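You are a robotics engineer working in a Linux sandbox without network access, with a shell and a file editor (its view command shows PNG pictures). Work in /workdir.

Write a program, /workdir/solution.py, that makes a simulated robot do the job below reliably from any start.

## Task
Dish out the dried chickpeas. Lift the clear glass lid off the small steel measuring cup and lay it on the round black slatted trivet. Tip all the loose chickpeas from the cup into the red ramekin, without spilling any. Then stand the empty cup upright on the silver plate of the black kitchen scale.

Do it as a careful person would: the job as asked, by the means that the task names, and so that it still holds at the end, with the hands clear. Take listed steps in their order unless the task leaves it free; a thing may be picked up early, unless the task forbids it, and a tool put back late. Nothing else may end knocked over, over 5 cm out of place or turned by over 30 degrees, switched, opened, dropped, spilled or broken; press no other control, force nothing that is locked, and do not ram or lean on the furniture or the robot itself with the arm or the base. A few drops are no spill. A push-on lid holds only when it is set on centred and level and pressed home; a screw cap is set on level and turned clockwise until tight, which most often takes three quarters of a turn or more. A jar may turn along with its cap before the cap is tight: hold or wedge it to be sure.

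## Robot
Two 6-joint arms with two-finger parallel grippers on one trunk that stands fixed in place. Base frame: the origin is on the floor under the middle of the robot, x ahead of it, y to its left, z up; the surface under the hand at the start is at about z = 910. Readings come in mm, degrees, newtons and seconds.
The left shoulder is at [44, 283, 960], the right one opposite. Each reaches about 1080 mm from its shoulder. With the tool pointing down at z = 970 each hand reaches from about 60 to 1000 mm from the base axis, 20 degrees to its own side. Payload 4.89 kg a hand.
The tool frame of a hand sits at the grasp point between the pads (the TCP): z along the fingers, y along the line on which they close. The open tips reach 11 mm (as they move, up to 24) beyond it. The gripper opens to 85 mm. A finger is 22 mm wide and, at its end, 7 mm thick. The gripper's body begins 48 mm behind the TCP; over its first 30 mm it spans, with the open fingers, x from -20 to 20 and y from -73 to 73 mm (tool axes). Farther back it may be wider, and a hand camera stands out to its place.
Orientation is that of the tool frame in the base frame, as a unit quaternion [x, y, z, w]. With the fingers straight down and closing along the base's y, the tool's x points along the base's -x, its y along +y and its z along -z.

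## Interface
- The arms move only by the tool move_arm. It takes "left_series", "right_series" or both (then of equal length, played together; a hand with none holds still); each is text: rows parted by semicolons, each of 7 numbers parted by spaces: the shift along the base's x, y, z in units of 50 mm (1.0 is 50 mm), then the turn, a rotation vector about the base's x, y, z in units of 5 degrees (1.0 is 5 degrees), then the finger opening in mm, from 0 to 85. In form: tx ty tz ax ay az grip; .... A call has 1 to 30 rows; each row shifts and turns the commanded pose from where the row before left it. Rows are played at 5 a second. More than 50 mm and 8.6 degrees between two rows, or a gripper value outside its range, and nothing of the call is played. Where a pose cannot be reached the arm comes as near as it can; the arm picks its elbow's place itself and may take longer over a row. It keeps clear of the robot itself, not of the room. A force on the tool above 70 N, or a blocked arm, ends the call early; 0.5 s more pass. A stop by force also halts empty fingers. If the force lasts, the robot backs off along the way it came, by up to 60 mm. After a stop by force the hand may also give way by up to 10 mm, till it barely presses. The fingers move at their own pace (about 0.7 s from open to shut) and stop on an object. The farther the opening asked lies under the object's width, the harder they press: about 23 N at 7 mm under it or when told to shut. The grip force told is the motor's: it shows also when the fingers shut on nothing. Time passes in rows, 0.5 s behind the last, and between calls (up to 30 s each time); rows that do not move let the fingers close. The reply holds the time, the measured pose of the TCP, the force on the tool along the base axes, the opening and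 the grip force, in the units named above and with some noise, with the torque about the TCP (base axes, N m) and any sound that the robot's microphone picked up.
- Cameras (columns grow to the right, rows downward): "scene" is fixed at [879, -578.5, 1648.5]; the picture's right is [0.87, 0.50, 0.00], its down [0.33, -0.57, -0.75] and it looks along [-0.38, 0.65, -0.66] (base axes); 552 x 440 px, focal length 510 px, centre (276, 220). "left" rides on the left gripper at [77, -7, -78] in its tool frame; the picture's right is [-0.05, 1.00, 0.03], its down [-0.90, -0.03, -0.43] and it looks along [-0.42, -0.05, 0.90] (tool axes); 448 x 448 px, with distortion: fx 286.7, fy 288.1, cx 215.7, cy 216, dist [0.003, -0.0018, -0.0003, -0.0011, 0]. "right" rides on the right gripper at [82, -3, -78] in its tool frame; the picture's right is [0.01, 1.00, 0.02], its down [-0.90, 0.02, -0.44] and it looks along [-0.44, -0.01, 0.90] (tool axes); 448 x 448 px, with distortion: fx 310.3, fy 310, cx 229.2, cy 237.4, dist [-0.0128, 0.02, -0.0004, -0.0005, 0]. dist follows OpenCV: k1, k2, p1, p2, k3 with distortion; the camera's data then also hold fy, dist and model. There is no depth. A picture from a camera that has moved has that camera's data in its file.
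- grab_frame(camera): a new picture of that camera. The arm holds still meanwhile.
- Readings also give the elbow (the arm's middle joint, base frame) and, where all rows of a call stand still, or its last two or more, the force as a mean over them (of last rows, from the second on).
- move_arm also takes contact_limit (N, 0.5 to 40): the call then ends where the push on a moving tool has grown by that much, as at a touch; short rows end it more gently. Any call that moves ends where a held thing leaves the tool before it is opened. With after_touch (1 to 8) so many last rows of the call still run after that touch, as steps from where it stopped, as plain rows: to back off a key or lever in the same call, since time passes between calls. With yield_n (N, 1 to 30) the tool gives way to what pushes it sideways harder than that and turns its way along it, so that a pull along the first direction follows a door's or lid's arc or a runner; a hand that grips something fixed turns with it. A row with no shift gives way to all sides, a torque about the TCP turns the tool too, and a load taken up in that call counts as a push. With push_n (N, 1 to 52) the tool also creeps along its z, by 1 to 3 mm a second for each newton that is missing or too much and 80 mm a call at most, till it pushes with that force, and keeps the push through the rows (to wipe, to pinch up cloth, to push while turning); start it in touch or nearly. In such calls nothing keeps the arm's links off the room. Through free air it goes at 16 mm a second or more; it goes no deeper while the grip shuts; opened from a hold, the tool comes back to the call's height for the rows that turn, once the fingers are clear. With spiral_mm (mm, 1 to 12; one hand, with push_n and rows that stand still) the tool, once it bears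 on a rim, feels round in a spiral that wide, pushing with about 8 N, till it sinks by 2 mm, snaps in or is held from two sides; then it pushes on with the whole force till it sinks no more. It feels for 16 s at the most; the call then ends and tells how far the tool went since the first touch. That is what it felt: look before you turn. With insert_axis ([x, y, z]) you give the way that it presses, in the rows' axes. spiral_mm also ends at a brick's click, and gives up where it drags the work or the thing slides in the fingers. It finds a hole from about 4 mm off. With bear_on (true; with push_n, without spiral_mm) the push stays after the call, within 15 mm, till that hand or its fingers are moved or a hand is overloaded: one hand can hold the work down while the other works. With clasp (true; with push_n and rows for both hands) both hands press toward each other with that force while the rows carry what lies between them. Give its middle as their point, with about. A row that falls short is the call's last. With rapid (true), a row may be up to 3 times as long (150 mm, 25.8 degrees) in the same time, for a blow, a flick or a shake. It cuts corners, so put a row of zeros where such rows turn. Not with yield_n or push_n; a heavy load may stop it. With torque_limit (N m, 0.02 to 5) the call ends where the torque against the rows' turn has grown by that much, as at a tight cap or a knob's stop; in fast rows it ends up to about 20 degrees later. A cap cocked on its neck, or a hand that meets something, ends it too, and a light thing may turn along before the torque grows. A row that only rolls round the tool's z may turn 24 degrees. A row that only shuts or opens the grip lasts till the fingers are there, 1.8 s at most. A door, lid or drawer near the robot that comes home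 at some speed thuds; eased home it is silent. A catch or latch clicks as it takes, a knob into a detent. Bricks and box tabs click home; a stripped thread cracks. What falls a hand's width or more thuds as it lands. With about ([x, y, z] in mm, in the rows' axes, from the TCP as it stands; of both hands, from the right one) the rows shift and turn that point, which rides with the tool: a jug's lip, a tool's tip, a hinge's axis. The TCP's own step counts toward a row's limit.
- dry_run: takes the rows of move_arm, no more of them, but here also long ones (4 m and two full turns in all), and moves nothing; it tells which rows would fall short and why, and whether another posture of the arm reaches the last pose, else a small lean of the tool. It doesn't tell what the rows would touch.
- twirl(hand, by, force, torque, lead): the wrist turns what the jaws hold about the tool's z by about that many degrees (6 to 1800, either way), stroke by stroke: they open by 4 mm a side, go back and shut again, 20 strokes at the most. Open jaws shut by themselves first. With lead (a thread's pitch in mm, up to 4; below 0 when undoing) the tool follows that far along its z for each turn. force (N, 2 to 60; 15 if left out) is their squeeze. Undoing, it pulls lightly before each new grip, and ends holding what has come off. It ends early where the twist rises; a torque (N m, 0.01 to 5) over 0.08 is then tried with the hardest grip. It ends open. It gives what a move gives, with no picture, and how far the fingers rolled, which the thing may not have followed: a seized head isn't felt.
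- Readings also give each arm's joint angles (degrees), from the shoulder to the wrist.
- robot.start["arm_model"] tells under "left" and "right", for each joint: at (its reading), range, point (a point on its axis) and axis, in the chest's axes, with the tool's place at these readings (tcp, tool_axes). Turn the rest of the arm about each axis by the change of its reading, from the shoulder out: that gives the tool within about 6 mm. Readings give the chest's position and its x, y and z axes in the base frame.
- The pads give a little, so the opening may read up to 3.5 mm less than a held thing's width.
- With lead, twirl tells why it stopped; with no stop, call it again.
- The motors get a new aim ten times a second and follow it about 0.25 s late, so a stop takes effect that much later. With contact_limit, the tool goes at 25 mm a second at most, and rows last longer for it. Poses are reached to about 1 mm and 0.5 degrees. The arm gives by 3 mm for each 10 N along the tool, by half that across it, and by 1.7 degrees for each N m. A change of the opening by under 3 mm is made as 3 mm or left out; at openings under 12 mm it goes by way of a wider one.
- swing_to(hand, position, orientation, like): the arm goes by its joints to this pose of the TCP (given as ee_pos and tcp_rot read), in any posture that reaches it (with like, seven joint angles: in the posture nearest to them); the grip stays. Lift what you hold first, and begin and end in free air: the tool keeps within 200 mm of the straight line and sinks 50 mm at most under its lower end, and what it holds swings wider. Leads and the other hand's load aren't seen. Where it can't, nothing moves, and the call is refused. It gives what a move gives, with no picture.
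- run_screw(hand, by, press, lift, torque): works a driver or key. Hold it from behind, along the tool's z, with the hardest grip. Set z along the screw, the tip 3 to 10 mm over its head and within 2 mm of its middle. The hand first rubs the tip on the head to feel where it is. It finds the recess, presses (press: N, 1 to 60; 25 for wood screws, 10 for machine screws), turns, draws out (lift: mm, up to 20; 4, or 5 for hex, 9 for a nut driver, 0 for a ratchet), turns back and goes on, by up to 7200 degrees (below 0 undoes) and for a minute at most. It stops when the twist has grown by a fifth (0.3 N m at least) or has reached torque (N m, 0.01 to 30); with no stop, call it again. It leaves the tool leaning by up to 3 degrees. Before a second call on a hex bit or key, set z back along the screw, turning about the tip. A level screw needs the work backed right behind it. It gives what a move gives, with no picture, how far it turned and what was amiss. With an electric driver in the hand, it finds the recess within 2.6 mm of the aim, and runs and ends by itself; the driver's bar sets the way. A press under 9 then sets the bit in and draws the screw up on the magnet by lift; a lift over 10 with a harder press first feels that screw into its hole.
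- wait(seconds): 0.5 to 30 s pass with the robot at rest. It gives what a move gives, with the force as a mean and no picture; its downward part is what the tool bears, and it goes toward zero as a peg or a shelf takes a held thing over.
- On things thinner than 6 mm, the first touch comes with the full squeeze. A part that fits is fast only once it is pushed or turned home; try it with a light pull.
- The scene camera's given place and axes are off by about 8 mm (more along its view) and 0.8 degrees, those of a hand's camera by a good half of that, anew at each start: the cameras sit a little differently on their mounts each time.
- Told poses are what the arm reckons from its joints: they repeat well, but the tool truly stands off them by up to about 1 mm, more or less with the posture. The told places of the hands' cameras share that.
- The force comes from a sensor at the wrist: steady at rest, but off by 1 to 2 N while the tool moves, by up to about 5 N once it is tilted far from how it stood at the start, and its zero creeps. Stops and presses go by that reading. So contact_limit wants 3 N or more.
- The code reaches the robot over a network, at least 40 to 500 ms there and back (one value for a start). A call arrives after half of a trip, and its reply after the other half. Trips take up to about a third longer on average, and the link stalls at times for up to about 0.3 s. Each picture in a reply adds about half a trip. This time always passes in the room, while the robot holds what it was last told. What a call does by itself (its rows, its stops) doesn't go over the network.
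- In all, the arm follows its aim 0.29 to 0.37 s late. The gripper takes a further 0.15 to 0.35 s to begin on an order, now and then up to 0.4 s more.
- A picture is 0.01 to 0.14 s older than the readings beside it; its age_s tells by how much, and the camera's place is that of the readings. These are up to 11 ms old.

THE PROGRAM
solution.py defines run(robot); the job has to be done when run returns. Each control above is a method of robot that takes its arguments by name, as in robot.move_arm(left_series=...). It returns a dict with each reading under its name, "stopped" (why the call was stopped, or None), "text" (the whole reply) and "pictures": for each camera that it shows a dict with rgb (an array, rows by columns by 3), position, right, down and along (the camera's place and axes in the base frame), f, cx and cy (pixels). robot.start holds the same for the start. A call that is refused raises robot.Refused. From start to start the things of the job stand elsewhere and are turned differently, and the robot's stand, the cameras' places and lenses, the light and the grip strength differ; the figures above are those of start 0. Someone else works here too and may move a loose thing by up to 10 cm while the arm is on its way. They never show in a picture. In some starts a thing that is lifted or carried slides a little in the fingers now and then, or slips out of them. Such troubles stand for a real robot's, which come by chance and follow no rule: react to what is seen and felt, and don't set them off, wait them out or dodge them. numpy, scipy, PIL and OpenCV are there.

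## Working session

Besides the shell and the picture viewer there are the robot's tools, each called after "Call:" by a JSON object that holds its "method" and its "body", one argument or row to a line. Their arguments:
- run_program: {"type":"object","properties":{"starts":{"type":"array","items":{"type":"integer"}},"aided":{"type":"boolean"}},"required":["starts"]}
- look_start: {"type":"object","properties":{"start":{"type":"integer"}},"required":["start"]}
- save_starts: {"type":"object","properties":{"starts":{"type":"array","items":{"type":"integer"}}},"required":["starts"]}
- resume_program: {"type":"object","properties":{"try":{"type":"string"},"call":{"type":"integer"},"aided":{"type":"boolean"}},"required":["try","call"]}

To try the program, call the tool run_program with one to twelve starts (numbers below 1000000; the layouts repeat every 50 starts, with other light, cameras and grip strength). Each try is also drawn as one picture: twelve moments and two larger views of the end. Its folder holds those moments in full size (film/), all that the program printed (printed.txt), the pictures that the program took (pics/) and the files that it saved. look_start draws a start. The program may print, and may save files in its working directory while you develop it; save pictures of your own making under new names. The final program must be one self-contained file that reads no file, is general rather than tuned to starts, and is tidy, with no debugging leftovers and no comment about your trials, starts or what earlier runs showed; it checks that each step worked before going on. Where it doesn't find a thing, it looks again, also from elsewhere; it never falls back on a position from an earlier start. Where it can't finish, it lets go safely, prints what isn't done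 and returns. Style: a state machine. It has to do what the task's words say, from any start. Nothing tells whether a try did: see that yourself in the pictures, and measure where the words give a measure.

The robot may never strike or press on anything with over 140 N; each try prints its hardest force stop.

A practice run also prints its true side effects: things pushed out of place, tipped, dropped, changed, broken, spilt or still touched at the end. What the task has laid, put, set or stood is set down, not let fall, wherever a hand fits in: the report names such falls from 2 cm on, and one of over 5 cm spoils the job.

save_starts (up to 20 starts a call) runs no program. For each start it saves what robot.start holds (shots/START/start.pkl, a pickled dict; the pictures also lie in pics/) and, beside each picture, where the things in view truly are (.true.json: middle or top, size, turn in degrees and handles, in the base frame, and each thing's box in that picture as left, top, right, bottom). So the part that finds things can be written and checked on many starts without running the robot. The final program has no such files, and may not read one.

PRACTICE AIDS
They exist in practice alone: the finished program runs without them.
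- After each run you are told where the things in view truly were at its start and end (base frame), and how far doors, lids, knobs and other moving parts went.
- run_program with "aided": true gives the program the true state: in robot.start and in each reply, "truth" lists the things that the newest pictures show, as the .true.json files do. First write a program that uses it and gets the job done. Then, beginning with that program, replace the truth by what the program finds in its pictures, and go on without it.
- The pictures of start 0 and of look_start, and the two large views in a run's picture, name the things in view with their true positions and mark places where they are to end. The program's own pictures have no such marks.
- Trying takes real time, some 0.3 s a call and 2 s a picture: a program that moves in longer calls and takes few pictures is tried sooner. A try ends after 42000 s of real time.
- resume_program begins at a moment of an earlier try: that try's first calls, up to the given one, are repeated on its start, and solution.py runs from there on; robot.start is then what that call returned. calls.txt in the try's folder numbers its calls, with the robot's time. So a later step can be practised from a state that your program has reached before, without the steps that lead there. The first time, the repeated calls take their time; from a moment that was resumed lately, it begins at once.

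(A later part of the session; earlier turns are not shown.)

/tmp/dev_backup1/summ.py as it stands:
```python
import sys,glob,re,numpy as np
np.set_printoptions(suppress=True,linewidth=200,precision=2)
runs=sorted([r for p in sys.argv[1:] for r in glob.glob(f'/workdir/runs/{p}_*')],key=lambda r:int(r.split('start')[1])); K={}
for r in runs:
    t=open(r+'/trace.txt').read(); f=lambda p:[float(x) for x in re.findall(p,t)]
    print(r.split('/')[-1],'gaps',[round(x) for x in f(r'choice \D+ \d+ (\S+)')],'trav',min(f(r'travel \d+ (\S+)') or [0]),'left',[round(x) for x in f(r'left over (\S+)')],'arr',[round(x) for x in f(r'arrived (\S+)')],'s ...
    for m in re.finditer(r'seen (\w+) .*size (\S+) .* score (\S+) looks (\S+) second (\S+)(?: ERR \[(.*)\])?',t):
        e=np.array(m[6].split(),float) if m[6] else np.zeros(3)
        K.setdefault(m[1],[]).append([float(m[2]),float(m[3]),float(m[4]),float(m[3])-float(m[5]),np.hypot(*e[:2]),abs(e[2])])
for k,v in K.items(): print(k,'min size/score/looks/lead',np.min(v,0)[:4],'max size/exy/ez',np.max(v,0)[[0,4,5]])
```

Call:
{"method": "run_program", "body": {
  "starts": [200,201,203,206,208,210,211,213,214,215,216,217]
}}

```text
start 200: the program ran to its end; ended at 221 s after 99 calls; force stops 0; side effects: none; picture: runs/026_start200/film.png
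truly, at the start (base frame, mm): glass jar lid middle [420.0, 16.0, 971.0], turned -86.0 degrees; trivet top [414.0, 167.0, 928.0], turned -171.0 degrees; measuring cup middle [423.0, -26.0, 936.0], turned -86.0 degrees; ramekin middle [676.0, 144.0, 933.0], turned 147.0 degrees; scale plate top [848.0, -45.0, 930.0], turned -87.0 degrees; coconut oil bowl middle [451.0, -222.0, 944.0], turned -86.0 degrees; trivet middle [414.0, 167.0, 919.0], turned -171.0 degrees; coconut oil lump middle [440.0, -210.0, 923.0]; lavender bottle cap middle [466.0, -346.0, 971.0], turned -124.0 degrees; coconut oil lump middle [437.0, -243.0, 921.0]; ribbed glass bowl middle [554.0, -79.0, 955.0], turned -42.0 degrees; coconut oil lump middle [475.0, -231.0, 923.0]; coconut oil lump middle [465.0, -247.0, 922.0]; lavender oil bottle middle [466.0, -346.0, 942.0], turned -124.0 degrees; tea tree bottle cap middle [500.0, -391.0, 971.0], turned -70.0 degrees
truly, at the end (base frame, mm): glass jar lid middle [415.0, 168.0, 937.0], turned -83.0 degrees; trivet top [414.0, 167.0, 928.0], turned -171.0 degrees; measuring cup middle [864.0, -85.0, 956.0], turned -66.0 degrees; ramekin middle [676.0, 144.0, 933.0], turned 147.0 degrees; scale plate top [848.0, -45.0, 930.0], turned -87.0 degrees; tea tree bottle cap middle [500.0, -391.0, 971.0], turned -70.0 degrees; lavender bottle cap middle [466.0, -346.0, 971.0], turned -124.0 degrees; pot holder middle [409.0, 457.0, 916.0], turned -87.0 degrees; teaspoon middle [398.0, -632.0, 917.0], turned 80.0 degrees; spoon middle [475.0, -611.0, 919.0], turned 73.0 degrees; tea tree oil bottle middle [500.0, -391.0, 942.0], turned -70.0 degrees; lavender oil bottle middle [466.0, -346.0, 942.0], turned -124.0 degrees; timer dial middle [575.0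, -655.0, 958.0], turned to 0.0 degrees (shut 0.0, open 355.0); hot plate dial middle [621.0, 361.0, 978.0], turned to 0.0 degrees (shut 0.0, open 165.0)
truly, parts that move: hot plate dial turns from 0 (shut) to 165 (open) degrees: 0 at the start, 0 to 0 on the way, 0 at the end; scale tare button slides from 0 (shut) to 2 (open) mm: -0 at the start, -0 to -0 on the way, -0 at the end; scale power button slides from 0 (shut) to 2 (open) mm: -0 at the start, -0 to -0 on the way, -0 at the end; timer dial turns from 0 (shut) to 355 (open) degrees: 0 at the start, 0 to 0 on the way, 0 at the end
The job is done.

start 201: the program ran to its end; ended at 209 s after 99 calls; force stops 0; side effects: none; picture: runs/026_start201/film.png
truly, at the start (base frame, mm): glass jar lid middle [449.0, -69.0, 973.0], turned -90.0 degrees; trivet top [435.0, 100.0, 931.0], turned -165.0 degrees; measuring cup middle [449.0, -111.0, 939.0], turned -90.0 degrees; ramekin middle [673.0, 66.0, 936.0], turned 104.0 degrees; scale plate top [861.0, -175.0, 932.0], turned -87.0 degrees; ribbed glass bowl middle [596.0, -197.0, 958.0], turned -58.0 degrees; coconut oil bowl middle [464.0, -309.0, 947.0], turned -90.0 degrees; lavender bottle cap middle [490.0, -400.0, 973.0], turned -77.0 degrees; coconut oil lump middle [453.0, -296.0, 925.0]; coconut oil lump middle [486.0, -319.0, 925.0]; coconut oil lump middle [475.0, -334.0, 924.0]; coconut oil lump middle [448.0, -328.0, 924.0]; shea butter bowl middle [602.0, -374.0, 947.0], turned -80.0 degrees; shea butter lump middle [586.0, -358.0, 924.0]; shea butter lump middle [605.0, -348.0, 923.0]; lavender oil bottle middle [490.0, -400.0, 944.0], turned -77.0 degrees
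truly, at the end (base frame, mm): glass jar lid middle [436.0, 100.0, 939.0], turned -90.0 degrees; trivet top [435.0, 100.0, 931.0], turned -165.0 degrees; measuring cup middle [864.0, -216.0, 958.0], turned -84.0 degrees; ramekin middle [673.0, 66.0, 936.0], turned 104.0 degrees; scale plate top [861.0, -175.0, 932.0], turned -87.0 degrees; lavender bottle cap middle [490.0, -400.0, 973.0], turned -77.0 degrees; tea tree bottle cap middle [550.0, -485.0, 973.0], turned -146.0 degrees; lavender oil bottle middle [490.0, -400.0, 944.0], turned -77.0 degrees; teaspoon middle [393.0, -703.0, 920.0], turned 79.0 degrees; tea tree oil bottle middle [550.0, -485.0, 944.0], turned -146.0 degrees; pot holder middle [472.0, 393.0, 919.0], turned -120.0 degrees; coconut oil bowl middle [464.0, -309.0, 947.0], turned -90.0 degrees; coconut oil lump middle [448.0, -328.0, 924.0]; coconut oil lump middle [475.0, -334.0, 924.0]; spoon middle [475.0, -707.0, 921.0], turned 53.0 degrees; coconut oil lump middle [486.0, -319.0, 925.0]
truly, parts that move: scale power button slides from 0 (shut) to 2 (open) mm: -0 at the start, -0 to -0 on the way, -0 at the end; scale tare button slides from 0 (shut) to 2 (open) mm: -0 at the start, -0 to -0 on the way, -0 at the end; hot plate dial turns from 0 (shut) to 165 (open) degrees: 0 at the start, 0 to 0 on the way, 0 at the end
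The job is done.

start 203: the program ran to its end; ended at 246 s after 112 calls; force stops 0; side effects: none; picture: runs/026_start203/film.png
truly, at the start (base frame, mm): glass jar lid middle [410.0, -59.0, 966.0], turned -96.0 degrees; trivet top [479.0, 140.0, 923.0], turned 160.0 degrees; measuring cup middle [405.0, -101.0, 931.0], turned -96.0 degrees; ramekin middle [686.0, 36.0, 928.0], turned -178.0 degrees; scale plate top [822.0, -220.0, 925.0], turned -112.0 degrees; ribbed glass bowl middle [522.0, -191.0, 950.0], turned -132.0 degrees; coconut oil bowl middle [401.0, -300.0, 940.0], turned -96.0 degrees; coconut oil lump middle [392.0, -286.0, 918.0]; coconut oil lump middle [422.0, -312.0, 918.0]; coconut oil lump middle [383.0, -317.0, 916.0]; coconut oil lump middle [410.0, -326.0, 917.0]; lavender bottle cap middle [412.0, -444.0, 966.0], turned -123.0 degrees; shea butter bowl middle [530.0, -379.0, 940.0], turned -86.0 degrees; trivet middle [479.0, 140.0, 914.0], turned 160.0 degrees; tea tree bottle cap middle [465.0, -456.0, 966.0], turned -49.0 degrees; shea butter lump middle [516.0, -361.0, 916.0]
truly, at the end (base frame, mm): glass jar lid middle [481.0, 139.0, 932.0], turned -96.0 degrees; trivet top [479.0, 140.0, 923.0], turned 160.0 degrees; measuring cup middle [814.0, -260.0, 951.0], turned -101.0 degrees; ramekin middle [686.0, 36.0, 928.0], turned -178.0 degrees; scale plate top [822.0, -220.0, 925.0], turned -112.0 degrees; lavender bottle cap middle [412.0, -444.0, 966.0], turned -123.0 degrees; tea tree bottle cap middle [465.0, -456.0, 966.0], turned -49.0 degrees; lavender oil bottle middle [412.0, -444.0, 937.0], turned -123.0 degrees; tea tree oil bottle middle [465.0, -456.0, 937.0], turned -49.0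 degrees; spoon middle [376.0, -688.0, 914.0], turned 75.0 degrees; lotion jar lid middle [518.0, -685.0, 952.0], turned -112.0 degrees; pot holder middle [506.0, 460.0, 911.0], turned -119.0 degrees; teaspoon middle [286.0, -710.0, 912.0], turned 64.0 degrees; coconut oil bowl middle [401.0, -300.0, 940.0], turned -96.0 degrees; timer dial middle [448.0, -747.0, 953.0], turned to 0.0 degrees (shut 0.0, open 355.0); shea butter bowl middle [530.0, -379.0, 940.0], turned -86.0 degrees
truly, parts that move: scale power button slides from 0 (shut) to 2 (open) mm: -0 at the start, -0 to -0 on the way, -0 at the end; scale tare button slides from 0 (shut) to 2 (open) mm: -0 at the start, -0 to -0 on the way, -0 at the end; hot plate dial turns from 0 (shut) to 165 (open) degrees: 0 at the start, 0 to 0 on the way, 0 at the end; top island chest drawer slides from 0 (shut) to 475 (open) mm: 0 at the start, 0 to 0 on the way, 0 at the end; timer dial turns from 0 (shut) to 355 (open) degrees: 0 at the start, 0 to 0 on the way, 0 at the end
The job is done.

start 206: the program ran to its end; ended at 272 s after 125 calls; force stops 0; side effects: none; picture: runs/026_start206/film.png
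truly, at the start (base frame, mm): glass jar lid middle [403.0, 20.0, 966.0], turned -84.0 degrees; trivet top [418.0, 275.0, 923.0], turned 17.0 degrees; measuring cup middle [408.0, -22.0, 931.0], turned -84.0 degrees; ramekin middle [517.0, 115.0, 928.0], turned 2.0 degrees; scale plate top [850.0, -21.0, 925.0], turned -84.0 degrees; ribbed glass bowl middle [533.0, -98.0, 950.0], turned -113.0 degrees; coconut oil bowl middle [444.0, -217.0, 940.0], turned -84.0 degrees; lavender bottle cap middle [496.0, -293.0, 966.0], turned -65.0 degrees; coconut oil lump middle [432.0, -206.0, 918.0]; coconut oil lump middle [467.0, -225.0, 918.0]; coconut oil lump middle [458.0, -241.0, 917.0]; coconut oil lump middle [430.0, -238.0, 916.0]; lavender oil bottle middle [496.0, -293.0, 937.0], turned -65.0 degrees; tea tree bottle cap middle [501.0, -358.0, 966.0], turned -114.0 degrees; shea butter bowl middle [588.0, -268.0, 940.0], turned -74.0 degrees; shea butter lump middle [570.0, -253.0, 916.0]
truly, at the end (base frame, mm): glass jar lid middle [418.0, 276.0, 932.0], turned -82.0 degrees; trivet top [418.0, 275.0, 923.0], turned 17.0 degrees; measuring cup middle [811.0, -16.0, 951.0], turned 170.0 degrees; ramekin middle [517.0, 115.0, 928.0], turned 2.0 degrees; scale plate top [850.0, -21.0, 925.0], turned -84.0 degrees; pot holder middle [383.0, 553.0, 911.0], turned -88.0 degrees; tea tree bottle cap middle [501.0, -358.0, 966.0], turned -114.0 degrees; teaspoon middle [418.0, -642.0, 912.0], turned 76.0 degrees; spoon middle [520.0, -581.0, 914.0], turned 88.0 degrees; lavender bottle cap middle [496.0, -293.0, 966.0], turned -65.0 degrees; tea tree oil bottle middle [501.0, -358.0, 937.0], turned -114.0 degrees; hot plate dial middle [591.0, 372.0, 973.0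], turned to 0.0 degrees (shut 0.0, open 165.0); timer dial middle [584.0, -645.0, 953.0], turned to 0.0 degrees (shut 0.0, open 355.0); lotion jar lid middle [638.0, -544.0, 952.0], turned -89.0 degrees
truly, parts that move: scale tare button slides from 0 (shut) to 2 (open) mm: -0 at the start, -0 to -0 on the way, -0 at the end; scale power button slides from 0 (shut) to 2 (open) mm: -0 at the start, -0 to -0 on the way, -0 at the end; hot plate dial turns from 0 (shut) to 165 (open) degrees: 0 at the start, 0 to 0 on the way, 0 at the end; timer dial turns from 0 (shut) to 355 (open) degrees: 0 at the start, 0 to 0 on the way, 0 at the end
lay_lid: the lid slipped out of the fingers
lay_lid: the lid slipped out of the fingers
The job is done.

start 208: the program ran to its end; ended at 227 s after 98 calls; force stops 0; side effects: none; picture: runs/026_start208/film.png
truly, at the start (base frame, mm): glass jar lid middle [422.0, -34.0, 968.0], turned -84.0 degrees; trivet top [400.0, 160.0, 925.0], turned -177.0 degrees; measuring cup middle [426.0, -76.0, 933.0], turned -84.0 degrees; ramekin middle [581.0, 88.0, 930.0], turned 42.0 degrees; scale plate top [846.0, -63.0, 927.0], turned -74.0 degrees; hot plate dial middle [607.0, 318.0, 975.0], turned to 0.0 degrees (shut 0.0, open 165.0); trivet middle [400.0, 160.0, 916.0], turned -177.0 degrees; shallow saucepan middle [683.0, 435.0, 1025.0], turned 136.0 degrees; electric hot plate middle [696.0, 378.0, 943.0], turned -84.0 degrees; pot holder middle [401.0, 443.0, 913.0], turned -61.0 degrees; coconut oil bowl middle [463.0, -271.0, 942.0], turned -84.0 degrees; coconut oil lump middle [451.0, -260.0, 920.0]; lavender bottle cap middle [515.0, -347.0, 968.0], turned -65.0 degrees; ribbed glass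 bowl middle [599.0, -158.0, 952.0], turned -59.0 degrees; coconut oil lump middle [449.0, -292.0, 918.0]; coconut oil lump middle [486.0, -279.0, 920.0]
truly, at the end (base frame, mm): glass jar lid middle [402.0, 160.0, 934.0], turned -84.0 degrees; trivet top [400.0, 160.0, 925.0], turned -177.0 degrees; measuring cup middle [838.0, -104.0, 953.0], turned -101.0 degrees; ramekin middle [581.0, 88.0, 930.0], turned 42.0 degrees; tea tree bottle cap middle [493.0, -393.0, 968.0], turned -126.0 degrees; pot holder middle [401.0, 443.0, 913.0], turned -61.0 degrees; lavender bottle cap middle [515.0, -347.0, 968.0], turned -65.0 degrees; tea tree oil bottle middle [493.0, -393.0, 939.0], turned -126.0 degrees; teaspoon middle [439.0, -696.0, 914.0], turned 76.0 degrees; spoon middle [514.0, -629.0, 916.0], turned 61.0 degrees; lavender oil bottle middle [515.0, -347.0, 939.0], turned -65.0 degrees; coconut oil bowl middle [463.0, -271.0, 942.0], turned -84.0 degrees; coconut oil lump middle [449.0, -292.0, 918.0]
truly, parts that move: hot plate dial turns from 0 (shut) to 165 (open) degrees: 0 at the start, 0 to 0 on the way, 0 at the end; scale power button slides from 0 (shut) to 2 (open) mm: -0 at the start, -0 to -0 on the way, -0 at the end; scale tare button slides from 0 (shut) to 2 (open) mm: -0 at the start, -0 to -0 on the way, -0 at the end
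The job is done.

start 210: the program ran to its end; ended at 280 s after 123 calls; force stops 0; side effects: none; picture: runs/026_start210/film.png
truly, at the start (base frame, mm): glass jar lid middle [489.0, 32.0, 977.0], turned -84.0 degrees; trivet top [438.0, 241.0, 934.0], turned -83.0 degrees; measuring cup middle [494.0, -10.0, 942.0], turned -84.0 degrees; ramekin middle [665.0, 142.0, 939.0], turned 161.0 degrees; scale plate top [914.0, -30.0, 936.0], turned -85.0 degrees; tea tree bottle cap middle [558.0, -330.0, 977.0], turned -98.0 degrees; lavender bottle cap middle [584.0, -280.0, 977.0], turned -65.0 degrees; coconut oil bowl middle [531.0, -205.0, 951.0], turned -84.0 degrees; tea tree oil bottle middle [558.0, -330.0, 948.0], turned -98.0 degrees; lavender oil bottle middle [584.0, -280.0, 948.0], turned -65.0 degrees; coconut oil lump middle [518.0, -226.0, 927.0]; coconut oil lump middle [546.0, -229.0, 928.0]; coconut oil lump middle [555.0, -212.0, 929.0]; coconut oil lump middle [520.0, -194.0, 929.0]; shea butter bowl middle [676.0, -254.0, 951.0], turned -74.0 degrees; shea butter lump middle [663.0, -262.0, 930.0]
truly, at the end (base frame, mm): glass jar lid middle [440.0, 240.0, 943.0], turned -85.0 degrees; trivet top [438.0, 241.0, 934.0], turned -83.0 degrees; measuring cup middle [880.0, -5.0, 962.0], turned 144.0 degrees; ramekin middle [665.0, 142.0, 939.0], turned 161.0 degrees; scale plate top [914.0, -30.0, 936.0], turned -85.0 degrees; pot holder middle [445.0, 511.0, 922.0], turned -79.0 degrees; teaspoon middle [507.0, -609.0, 923.0], turned 71.0 degrees; tea tree bottle cap middle [558.0, -330.0, 977.0], turned -98.0 degrees
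truly, parts that move: scale power button slides from 0 (shut) to 2 (open) mm: -0 at the start, -0 to -0 on the way, -0 at the end; scale tare button slides from 0 (shut) to 2 (open) mm: -0 at the start, -0 to -0 on the way, -0 at the end; hot plate dial turns from 0 (shut) to 165 (open) degrees: 0 at the start, 0 to 0 on the way, 0 at the end; top island chest drawer slides from 0 (shut) to 475 (open) mm: 0 at the start, 0 to 0 on the way, 0 at the end
take_lid: the lid slipped out of the fingers
take_cup: the cup slipped out of the fingers
The job is done.

start 211: the program ran to its end; ended at 191 s after 95 calls; force stops 0; side effects: none; picture: runs/026_start211/film.png
truly, at the start (base frame, mm): glass jar lid middle [453.0, 40.0, 975.0], turned -85.0 degrees; trivet top [460.0, 268.0, 932.0], turned -173.0 degrees; measuring cup middle [457.0, -2.0, 940.0], turned -85.0 degrees; ramekin middle [693.0, 168.0, 937.0], turned -136.0 degrees; scale plate top [873.0, -2.0, 934.0], turned -75.0 degrees; hot plate dial middle [650.0, 387.0, 982.0], turned to 0.0 degrees (shut 0.0, open 165.0); trivet middle [460.0, 268.0, 923.0], turned -173.0 degrees; coconut oil bowl middle [487.0, -198.0, 949.0], turned -85.0 degrees; coconut oil lump middle [476.0, -186.0, 927.0]; shallow saucepan middle [729.0, 502.0, 1032.0], turned 135.0 degrees; pot holder middle [451.0, 564.0, 920.0], turned -115.0 degrees; coconut oil lump middle [473.0, -219.0, 925.0]; lavender bottle cap middle [537.0, -275.0, 975.0], turned -67.0 degrees; coconut oil lump middle [511.0, -206.0, 927.0]; coconut oil lump middle [501.0, -223.0, 926.0]; electric hot plate middle [740.0, 444.0, 950.0], turned -85.0 degrees
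truly, at the end (base frame, mm): glass jar lid middle [461.0, 269.0, 941.0], turned -86.0 degrees; trivet top [460.0, 268.0, 932.0], turned -173.0 degrees; measuring cup middle [865.0, -42.0, 960.0], turned -102.0 degrees; ramekin middle [693.0, 168.0, 937.0], turned -136.0 degrees; pot holder middle [451.0, 564.0, 920.0], turned -115.0 degrees; teaspoon middle [450.0, -622.0, 921.0], turned 75.0 degrees; spoon middle [512.0, -561.0, 923.0], turned 84.0 degrees; tea tree bottle cap middle [528.0, -331.0, 975.0], turned -104.0 degrees; tea tree oil bottle middle [528.0, -331.0, 946.0], turned -104.0 degrees; timer dial middle [616.0, -629.0, 962.0], turned to 0.0 degrees (shut 0.0, open 355.0); lavender bottle cap middle [537.0, -275.0, 975.0], turned -67.0 degrees
truly, parts that move: hot plate dial turns from 0 (shut) to 165 (open) degrees: 0 at the start, 0 to 0 on the way, 0 at the end; scale tare button slides from 0 (shut) to 2 (open) mm: -0 at the start, -0 to -0 on the way, -0 at the end; scale power button slides from 0 (shut) to 2 (open) mm: -0 at the start, -0 to -0 on the way, -0 at the end; top island chest drawer slides from 0 (shut) to 475 (open) mm: 0 at the start, 0 to 0 on the way, 0 at the end; timer dial turns from 0 (shut) to 355 (open) degrees: 0 at the start, 0 to 0 on the way, 0 at the end
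The job is done.

start 213: the program ran to its end; ended at 274 s after 116 calls; force stops 0; side effects: none; picture: runs/026_start213/film.png
truly, at the start (base frame, mm): glass jar lid middle [429.0, 34.0, 964.0], turned -86.0 degrees; trivet top [429.0, 203.0, 921.0], turned -3.0 degrees; measuring cup middle [432.0, -9.0, 929.0], turned -86.0 degrees; ramekin middle [643.0, 70.0, 926.0], turned -37.0 degrees; scale plate top [874.0, -56.0, 923.0], turned -95.0 degrees; coconut oil bowl middle [462.0, -205.0, 938.0], turned -86.0 degrees; lavender bottle cap middle [462.0, -320.0, 964.0], turned -17.0 degrees; coconut oil lump middle [451.0, -193.0, 916.0]; trivet middle [429.0, 203.0, 912.0], turned -3.0 degrees; coconut oil lump middle [485.0, -213.0, 916.0]; coconut oil lump middle [448.0, -225.0, 914.0]; coconut oil lump middle [476.0, -229.0, 915.0]; ribbed glass bowl middle [561.0, -47.0, 948.0], turned -48.0 degrees; lavender oil bottle middle [462.0, -320.0, 935.0], turned -17.0 degrees; shea butter bowl middle [605.0, -259.0, 938.0], turned -76.0 degrees; tea tree bottle cap middle [552.0, -374.0, 964.0], turned -67.0 degrees
truly, at the end (base frame, mm): glass jar lid middle [431.0, 204.0, 930.0], turned -86.0 degrees; trivet top [429.0, 203.0, 921.0], turned -3.0 degrees; measuring cup middle [893.0, -93.0, 949.0], turned -63.0 degrees; ramekin middle [643.0, 70.0, 926.0], turned -37.0 degrees; scale plate top [874.0, -56.0, 923.0], turned -95.0 degrees; pot holder middle [412.0, 498.0, 909.0], turned -97.0 degrees; teaspoon middle [414.0, -610.0, 911.0], turned 79.0 degrees; lavender bottle cap middle [462.0, -320.0, 964.0], turned -17.0 degrees; tea tree bottle cap middle [552.0, -374.0, 964.0], turned -67.0 degrees; spoon middle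 [496.0, -606.0, 912.0], turned 67.0 degrees; lavender oil bottle middle [462.0, -320.0, 935.0], turned -17.0 degrees; timer dial middle [589.0, -636.0, 951.0], turned to 0.0 degrees (shut 0.0, open 355.0); tea tree oil bottle middle [552.0, -374.0, 935.0], turned -67.0 degrees
truly, parts that move: scale tare button slides from 0 (shut) to 2 (open) mm: -0 at the start, -0 to -0 on the way, -0 at the end; scale power button slides from 0 (shut) to 2 (open) mm: -0 at the start, -0 to -0 on the way, -0 at the end; timer dial turns from 0 (shut) to 355 (open) degrees: 0 at the start, 0 to 0 on the way, 0 at the end; hot plate dial turns from 0 (shut) to 165 (open) degrees: 0 at the start, 0 to 0 on the way, 0 at the end; top island chest drawer slides from 0 (shut) to 475 (open) mm: 0 at the start, 0 to 0 on the way, 0 at the end
The job is done.

start 214: the program ran to its end; ended at 194 s after 95 calls; force stops 0; side effects: none; picture: runs/026_start214/film.png
truly, at the start (base frame, mm): glass jar lid middle [463.0, -101.0, 964.0], turned -96.0 degrees; trivet top [522.0, 142.0, 921.0], turned -121.0 degrees; measuring cup middle [458.0, -143.0, 929.0], turned -96.0 degrees; ramekin middle [648.0, -76.0, 926.0], turned 91.0 degrees; scale plate top [903.0, -230.0, 923.0], turned -108.0 degrees; trivet middle [522.0, 142.0, 912.0], turned -121.0 degrees; lavender bottle cap middle [486.0, -426.0, 964.0], turned -78.0 degrees; coconut oil bowl middle [451.0, -341.0, 938.0], turned -96.0 degrees; tea tree bottle cap middle [451.0, -446.0, 964.0], turned -96.0 degrees; ribbed glass bowl middle [565.0, -250.0, 948.0], turned -120.0 degrees; coconut oil lump middle [443.0, -328.0, 916.0]; coconut oil lump middle [473.0, -354.0, 916.0]; coconut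 oil lump middle [460.0, -368.0, 915.0]; coconut oil lump middle [434.0, -359.0, 914.0]; lavender oil bottle middle [486.0, -426.0, 935.0], turned -78.0 degrees; tea tree oil bottle middle [451.0, -446.0, 935.0], turned -96.0 degrees
truly, at the end (base frame, mm): glass jar lid middle [523.0, 141.0, 930.0], turned -96.0 degrees; trivet top [522.0, 142.0, 921.0], turned -121.0 degrees; measuring cup middle [913.0, -271.0, 949.0], turned -76.0 degrees; ramekin middle [648.0, -76.0, 926.0], turned 91.0 degrees; scale plate top [903.0, -230.0, 923.0], turned -108.0 degrees; tea tree bottle cap middle [451.0, -446.0, 964.0], turned -96.0 degrees; lavender bottle cap middle [486.0, -426.0, 964.0], turned -78.0 degrees; tea tree oil bottle middle [451.0, -446.0, 935.0], turned -96.0 degrees; lavender oil bottle middle [486.0, -426.0, 935.0], turned -78.0 degrees; coconut oil bowl middle [451.0, -341.0, 938.0], turned -96.0 degrees; coconut oil lump middle [434.0, -359.0, 914.0]; coconut oil lump middle [460.0, -368.0, 915.0]; spoon middle [404.0, -732.0, 912.0], turned 75.0 degrees; coconut oil lump middle [473.0, -354.0, 916.0]; coconut oil lump middle [443.0, -328.0, 916.0]; teaspoon middle [335.0, -750.0, 910.0], turned 64.0 degrees
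truly, parts that move: scale power button slides from 0 (shut) to 2 (open) mm: -0 at the start, -0 to -0 on the way, -0 at the end; scale tare button slides from 0 (shut) to 2 (open) mm: -0 at the start, -0 to -0 on the way, -0 at the end; hot plate dial turns from 0 (shut) to 165 (open) degrees: 0 at the start, 0 to 0 on the way, 0 at the end; top island chest drawer slides from 0 (shut) to 475 (open) mm: 0 at the start, 0 to 0 on the way, 0 at the end
The job is done.

start 215: the program ran to its end; ended at 239 s after 98 calls; force stops 0; side effects: none; picture: runs/026_start215/film.png
truly, at the start (base frame, mm): glass jar lid middle [420.0, 36.0, 976.0], turned -87.0 degrees; trivet top [400.0, 272.0, 933.0], turned -21.0 degrees; measuring cup middle [422.0, -6.0, 941.0], turned -87.0 degrees; ramekin middle [639.0, 56.0, 938.0], turned -10.0 degrees; scale plate top [874.0, -26.0, 935.0], turned -76.0 degrees; lavender bottle cap middle [471.0, -299.0, 976.0], turned -85.0 degrees; tea tree bottle cap middle [506.0, -329.0, 976.0], turned -117.0 degrees; shea butter bowl middle [589.0, -262.0, 950.0], turned -77.0 degrees; lavender oil bottle middle [471.0, -299.0, 947.0], turned -85.0 degrees; tea tree oil bottle middle [506.0, -329.0, 947.0], turned -117.0 degrees; coconut oil bowl middle [447.0, -204.0, 950.0], turned -87.0 degrees; shea butter lump middle [575.0, -269.0, 929.0]; coconut oil lump middle [461.0, -228.0, 927.0]; shea butter lump middle [572.0, -246.0, 926.0]; coconut oil lump middle [471.0, -212.0, 928.0]; shea butter lump middle [608.0, -251.0, 930.0]
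truly, at the end (base frame, mm): glass jar lid middle [400.0, 271.0, 942.0], turned -87.0 degrees; trivet top [400.0, 272.0, 933.0], turned -21.0 degrees; measuring cup middle [861.0, -65.0, 961.0], turned -107.0 degrees; ramekin middle [639.0, 56.0, 938.0], turned -10.0 degrees; scale plate top [874.0, -26.0, 935.0], turned -76.0 degrees; pot holder middle [430.0, 533.0, 921.0], turned -94.0 degrees; teaspoon middle [404.0, -609.0, 922.0], turned 88.0 degrees; spoon middle [453.0, -560.0, 924.0], turned 88.0 degrees; tea tree bottle cap middle [506.0, -329.0, 976.0], turned -117.0 degrees; lavender bottle cap middle [471.0, -299.0, 976.0], turned -85.0 degrees; timer dial middle [564.0, -638.0, 963.0], turned to 0.0 degrees (shut 0.0, open 355.0); tea tree oil bottle middle [506.0, -329.0, 947.0], turned -117.0 degrees; lavender oil bottle middle [471.0, -299.0, 947.0], turned -85.0 degrees; kitchen timer middle [564.0, -638.0, 933.0], turned -102.0 degrees; trivet middle [400.0, 272.0, 924.0], turned -21.0 degrees; hot plate dial middle [627.0, 376.0, 983.0], turned to 0.0 degrees (shut 0.0, open 165.0)
truly, parts that move: scale tare button slides from 0 (shut) to 2 (open) mm: -0 at the start, -0 to -0 on the way, -0 at the end; scale power button slides from 0 (shut) to 2 (open) mm: -0 at the start, -0 to -0 on the way, -0 at the end; timer dial turns from 0 (shut) to 355 (open) degrees: 0 at the start, 0 to 0 on the way, 0 at the end; hot plate dial turns from 0 (shut) to 165 (open) degrees: 0 at the start, 0 to 0 on the way, 0 at the end; top island chest drawer slides from 0 (shut) to 475 (open) mm: 0 at the start, 0 to 0 on the way, 0 at the end
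The job is done.

start 216: the program ran to its end; ended at 235 s after 109 calls; force stops 0; side effects: none; picture: runs/026_start216/film.png
truly, at the start (base frame, mm): glass jar lid middle [469.0, -94.0, 973.0], turned -92.0 degrees; trivet top [473.0, 135.0, 931.0], turned -26.0 degrees; measuring cup middle [468.0, -137.0, 939.0], turned -92.0 degrees; ramekin middle [789.0, -35.0, 936.0], turned -3.0 degrees; scale plate top [887.0, -218.0, 932.0], turned -73.0 degrees; hot plate dial middle [703.0, 228.0, 980.0], turned to 0.0 degrees (shut 0.0, open 165.0); trivet middle [473.0, 135.0, 922.0], turned -26.0 degrees; pot holder middle [535.0, 437.0, 919.0], turned -82.0 degrees; shallow saucepan middle [794.0, 334.0, 1030.0], turned 128.0 degrees; electric hot plate middle [799.0, 275.0, 949.0], turned -92.0 degrees; coconut oil bowl middle [477.0, -335.0, 947.0], turned -92.0 degrees; coconut oil lump middle [467.0, -322.0, 926.0]; coconut oil lump middle [461.0, -354.0, 924.0]; coconut oil lump middle [499.0, -346.0, 925.0]; coconut oil lump middle [488.0, -361.0, 924.0]; tea tree bottle cap middle [467.0, -460.0, 973.0], turned -105.0 degrees
truly, at the end (base frame, mm): glass jar lid middle [473.0, 135.0, 939.0], turned -102.0 degrees; trivet top [473.0, 135.0, 931.0], turned -26.0 degrees; measuring cup middle [867.0, -253.0, 958.0], turned -120.0 degrees; ramekin middle [789.0, -35.0, 936.0], turned -3.0 degrees; scale plate top [887.0, -218.0, 932.0], turned -73.0 degrees; tea tree bottle cap middle [467.0, -460.0, 973.0], turned -105.0 degrees; lavender bottle cap middle [525.0, -441.0, 973.0], turned -56.0 degrees; tea tree oil bottle middle [467.0, -460.0, 944.0], turned -105.0 degrees; lavender oil bottle middle [525.0,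 -441.0, 944.0], turned -56.0 degrees; coconut oil bowl middle [477.0, -335.0, 947.0], turned -92.0 degrees; coconut oil lump middle [461.0, -354.0, 924.0]; spoon middle [458.0, -712.0, 922.0], turned 83.0 degrees; coconut oil lump middle [488.0, -361.0, 924.0]; pot holder middle [535.0, 437.0, 919.0], turned -82.0 degrees; teaspoon middle [394.0, -752.0, 920.0], turned 68.0 degrees; coconut oil lump middle [467.0, -322.0, 926.0]
truly, parts that move: hot plate dial turns from 0 (shut) to 165 (open) degrees: 0 at the start, 0 to 0 on the way, 0 at the end; scale power button slides from 0 (shut) to 2 (open) mm: -0 at the start, -0 to -0 on the way, -0 at the end; scale tare button slides from 0 (shut) to 2 (open) mm: -0 at the start, -0 to -0 on the way, -0 at the end; top island chest drawer slides from 0 (shut) to 475 (open) mm: 0 at the start, 0 to 0 on the way, 0 at the end
The job is done.

start 217: the program ran to its end; ended at 238 s after 97 calls; force stops 0; side effects: none; picture: runs/026_start217/film.png
truly, at the start (base frame, mm): glass jar lid middle [461.0, -2.0, 974.0], turned -91.0 degrees; trivet top [489.0, 216.0, 931.0], turned 107.0 degrees; measuring cup middle [461.0, -45.0, 939.0], turned -91.0 degrees; ramekin middle [730.0, 64.0, 936.0], turned -62.0 degrees; scale plate top [913.0, -98.0, 933.0], turned -98.0 degrees; coconut oil bowl middle [474.0, -243.0, 948.0], turned -91.0 degrees; coconut oil lump middle [464.0, -230.0, 926.0]; lavender bottle cap middle [517.0, -324.0, 974.0], turned -72.0 degrees; coconut oil lump middle [459.0, -262.0, 924.0]; coconut oil lump middle [497.0, -253.0, 926.0]; coconut oil lump middle [486.0, -269.0, 925.0]; ribbed glass bowl middle [596.0, -142.0, 958.0], turned -86.0 degrees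; lavender oil bottle middle [517.0, -324.0, 945.0], turned -72.0 degrees; trivet middle [489.0, 216.0, 922.0], turned 107.0 degrees; tea tree bottle cap middle [549.0, -399.0, 974.0], turned -108.0 degrees
truly, at the end (base frame, mm): glass jar lid middle [491.0, 217.0, 940.0], turned -91.0 degrees; trivet top [489.0, 216.0, 931.0], turned 107.0 degrees; measuring cup middle [875.0, -81.0, 959.0], turned 156.0 degrees; ramekin middle [730.0, 64.0, 936.0], turned -62.0 degrees; scale plate top [913.0, -98.0, 933.0], turned -98.0 degrees; teaspoon middle [400.0, -662.0, 920.0], turned 69.0 degrees; tea tree bottle cap middle [549.0, -399.0, 974.0], turned -108.0 degrees; spoon middle [450.0, -642.0, 922.0], turned 59.0 degrees; pot holder middle [504.0, 520.0, 919.0], turned -117.0 degrees; lavender bottle cap middle [517.0, -324.0, 974.0], turned -72.0 degrees; tea tree oil bottle middle [549.0, -399.0, 945.0], turned -108.0 degrees; timer dial middle [565.0, -683.0, 961.0], turned to 0.0 degrees (shut 0.0, open 355.0); lavender oil bottle middle [517.0, -324.0, 945.0], turned -72.0 degrees; lotion jar lid middle [645.0, -541.0, 960.0], turned -136.0 degrees
truly, parts that move: scale tare button slides from 0 (shut) to 2 (open) mm: -0 at the start, -0 to -0 on the way, -0 at the end; scale power button slides from 0 (shut) to 2 (open) mm: -0 at the start, -0 to -0 on the way, -0 at the end; hot plate dial turns from 0 (shut) to 165 (open) degrees: 0 at the start, 0 to 0 on the way, 0 at the end; top island chest drawer slides from 0 (shut) to 475 (open) mm: 0 at the start, 0 to 0 on the way, 0 at the end; timer dial turns from 0 (shut) to 355 (open) degrees: 0 at the start, 0 to 0 on the way, 0 at the end
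The job is done.
```

```bash
cd /workdir && python dev/summ.py 026
```

```text
026_start200 gaps [9, -2, 15, 14, 15, 7, 34, 33] trav 13.12 left [13] arr [6694] set [1.8, 0.1] oth pslsl [] []
026_start201 gaps [12, 13, 15, 15, 15, 15, 27, 26, 26] trav 13.95 left [153, 49] arr [6558] set [1.7, 2.5] oth pssl [] []
026_start203 gaps [12, 25, 24, 25, 15, 15, 15, 25, 26, 26] trav 8.08 left [0] arr [5613] set [2.6, 1.4, 1.8] oth plss [] []
026_start206 gaps [10, 9, 9, 0, 15, 15, 15, 29, 29, 29] trav 13.94 left [0] arr [5971] set [0.1, 1.7] oth splss ['the lid slipped out of the fingers', 'the lid slipped out of the fingers'] []
026_start208 gaps [10, 23, 15, 15, 15, 33, 33, 33] trav 13.71 left [0] arr [5503] set [0.0, 1.2] oth sspl [] []
026_start210 gaps [11, 9, 25, 26, 15, 15, 15, 20, 22, 23] trav 12.54 left [0] arr [7091] set [0.2, 0.0] oth lsps ['the lid slipped out of the fingers', 'the cup slipped out of the fingers'] []
026_start211 gaps [10, 25, 15, 15, 15, 30, 33, 31] trav 13.66 left [0] arr [6578] set [-0.4, 1.4] oth spls [] []
026_start213 gaps [12, 27, 24, 22, 14, 13, 15, 33, 33, 33] trav -22.34 left [0] arr [7005] set [1.9, 2.5, -0.1] oth plss [] []
026_start214 gaps [10, 2, 15, 13, 12, 30, 31, 31] trav 12.74 left [2] arr [5285] set [0.4, 2.5] oth plss [] []
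026_start215 gaps [9, 24, 15, 15, 15, 13, 32, 32] trav 0.46 left [0] arr [6875] set [-0.2, 1.8] oth pssl [] []
026_start216 gaps [10, 28, 24, 27, 15, 15, 15, 25, 32, 32] trav 13.25 left [0] arr [6047] set [0.4, 1.1, 2.1] oth psls [] []
026_start217 gaps [11, 8, 15, 15, 15, 14, 6, 8] trav 13.6 left [0] arr [6156] set [1.2, 4.3] oth spsl [] []
confirm {'lid': (0.94, 0.77), 'trivet': (1.03, 1.15), 'cup': (0.97, 1.69), 'ramekin': (0.85, 1.95)}
lid min size/score/looks/lead [0.98 0.28 3.47 0.06] max size/exy/ez [1.01 0.   0.  ]
trivet min size/score/looks/lead [1.   0.38 1.26 0.38] max size/exy/ez [1.01 0.   0.  ]
cup min size/score/looks/lead [0.97 0.48 1.18 0.  ] max size/exy/ez [1.02 0.   0.  ]
ramekin min size/score/looks/lead [0.98 0.48 1.5  0.48] max size/exy/ez [1.02 0.   0.  ]
scale min size/score/looks/lead [0.99 0.7  1.33 0.7 ] max size/exy/ez [1. 0. 0.]
```

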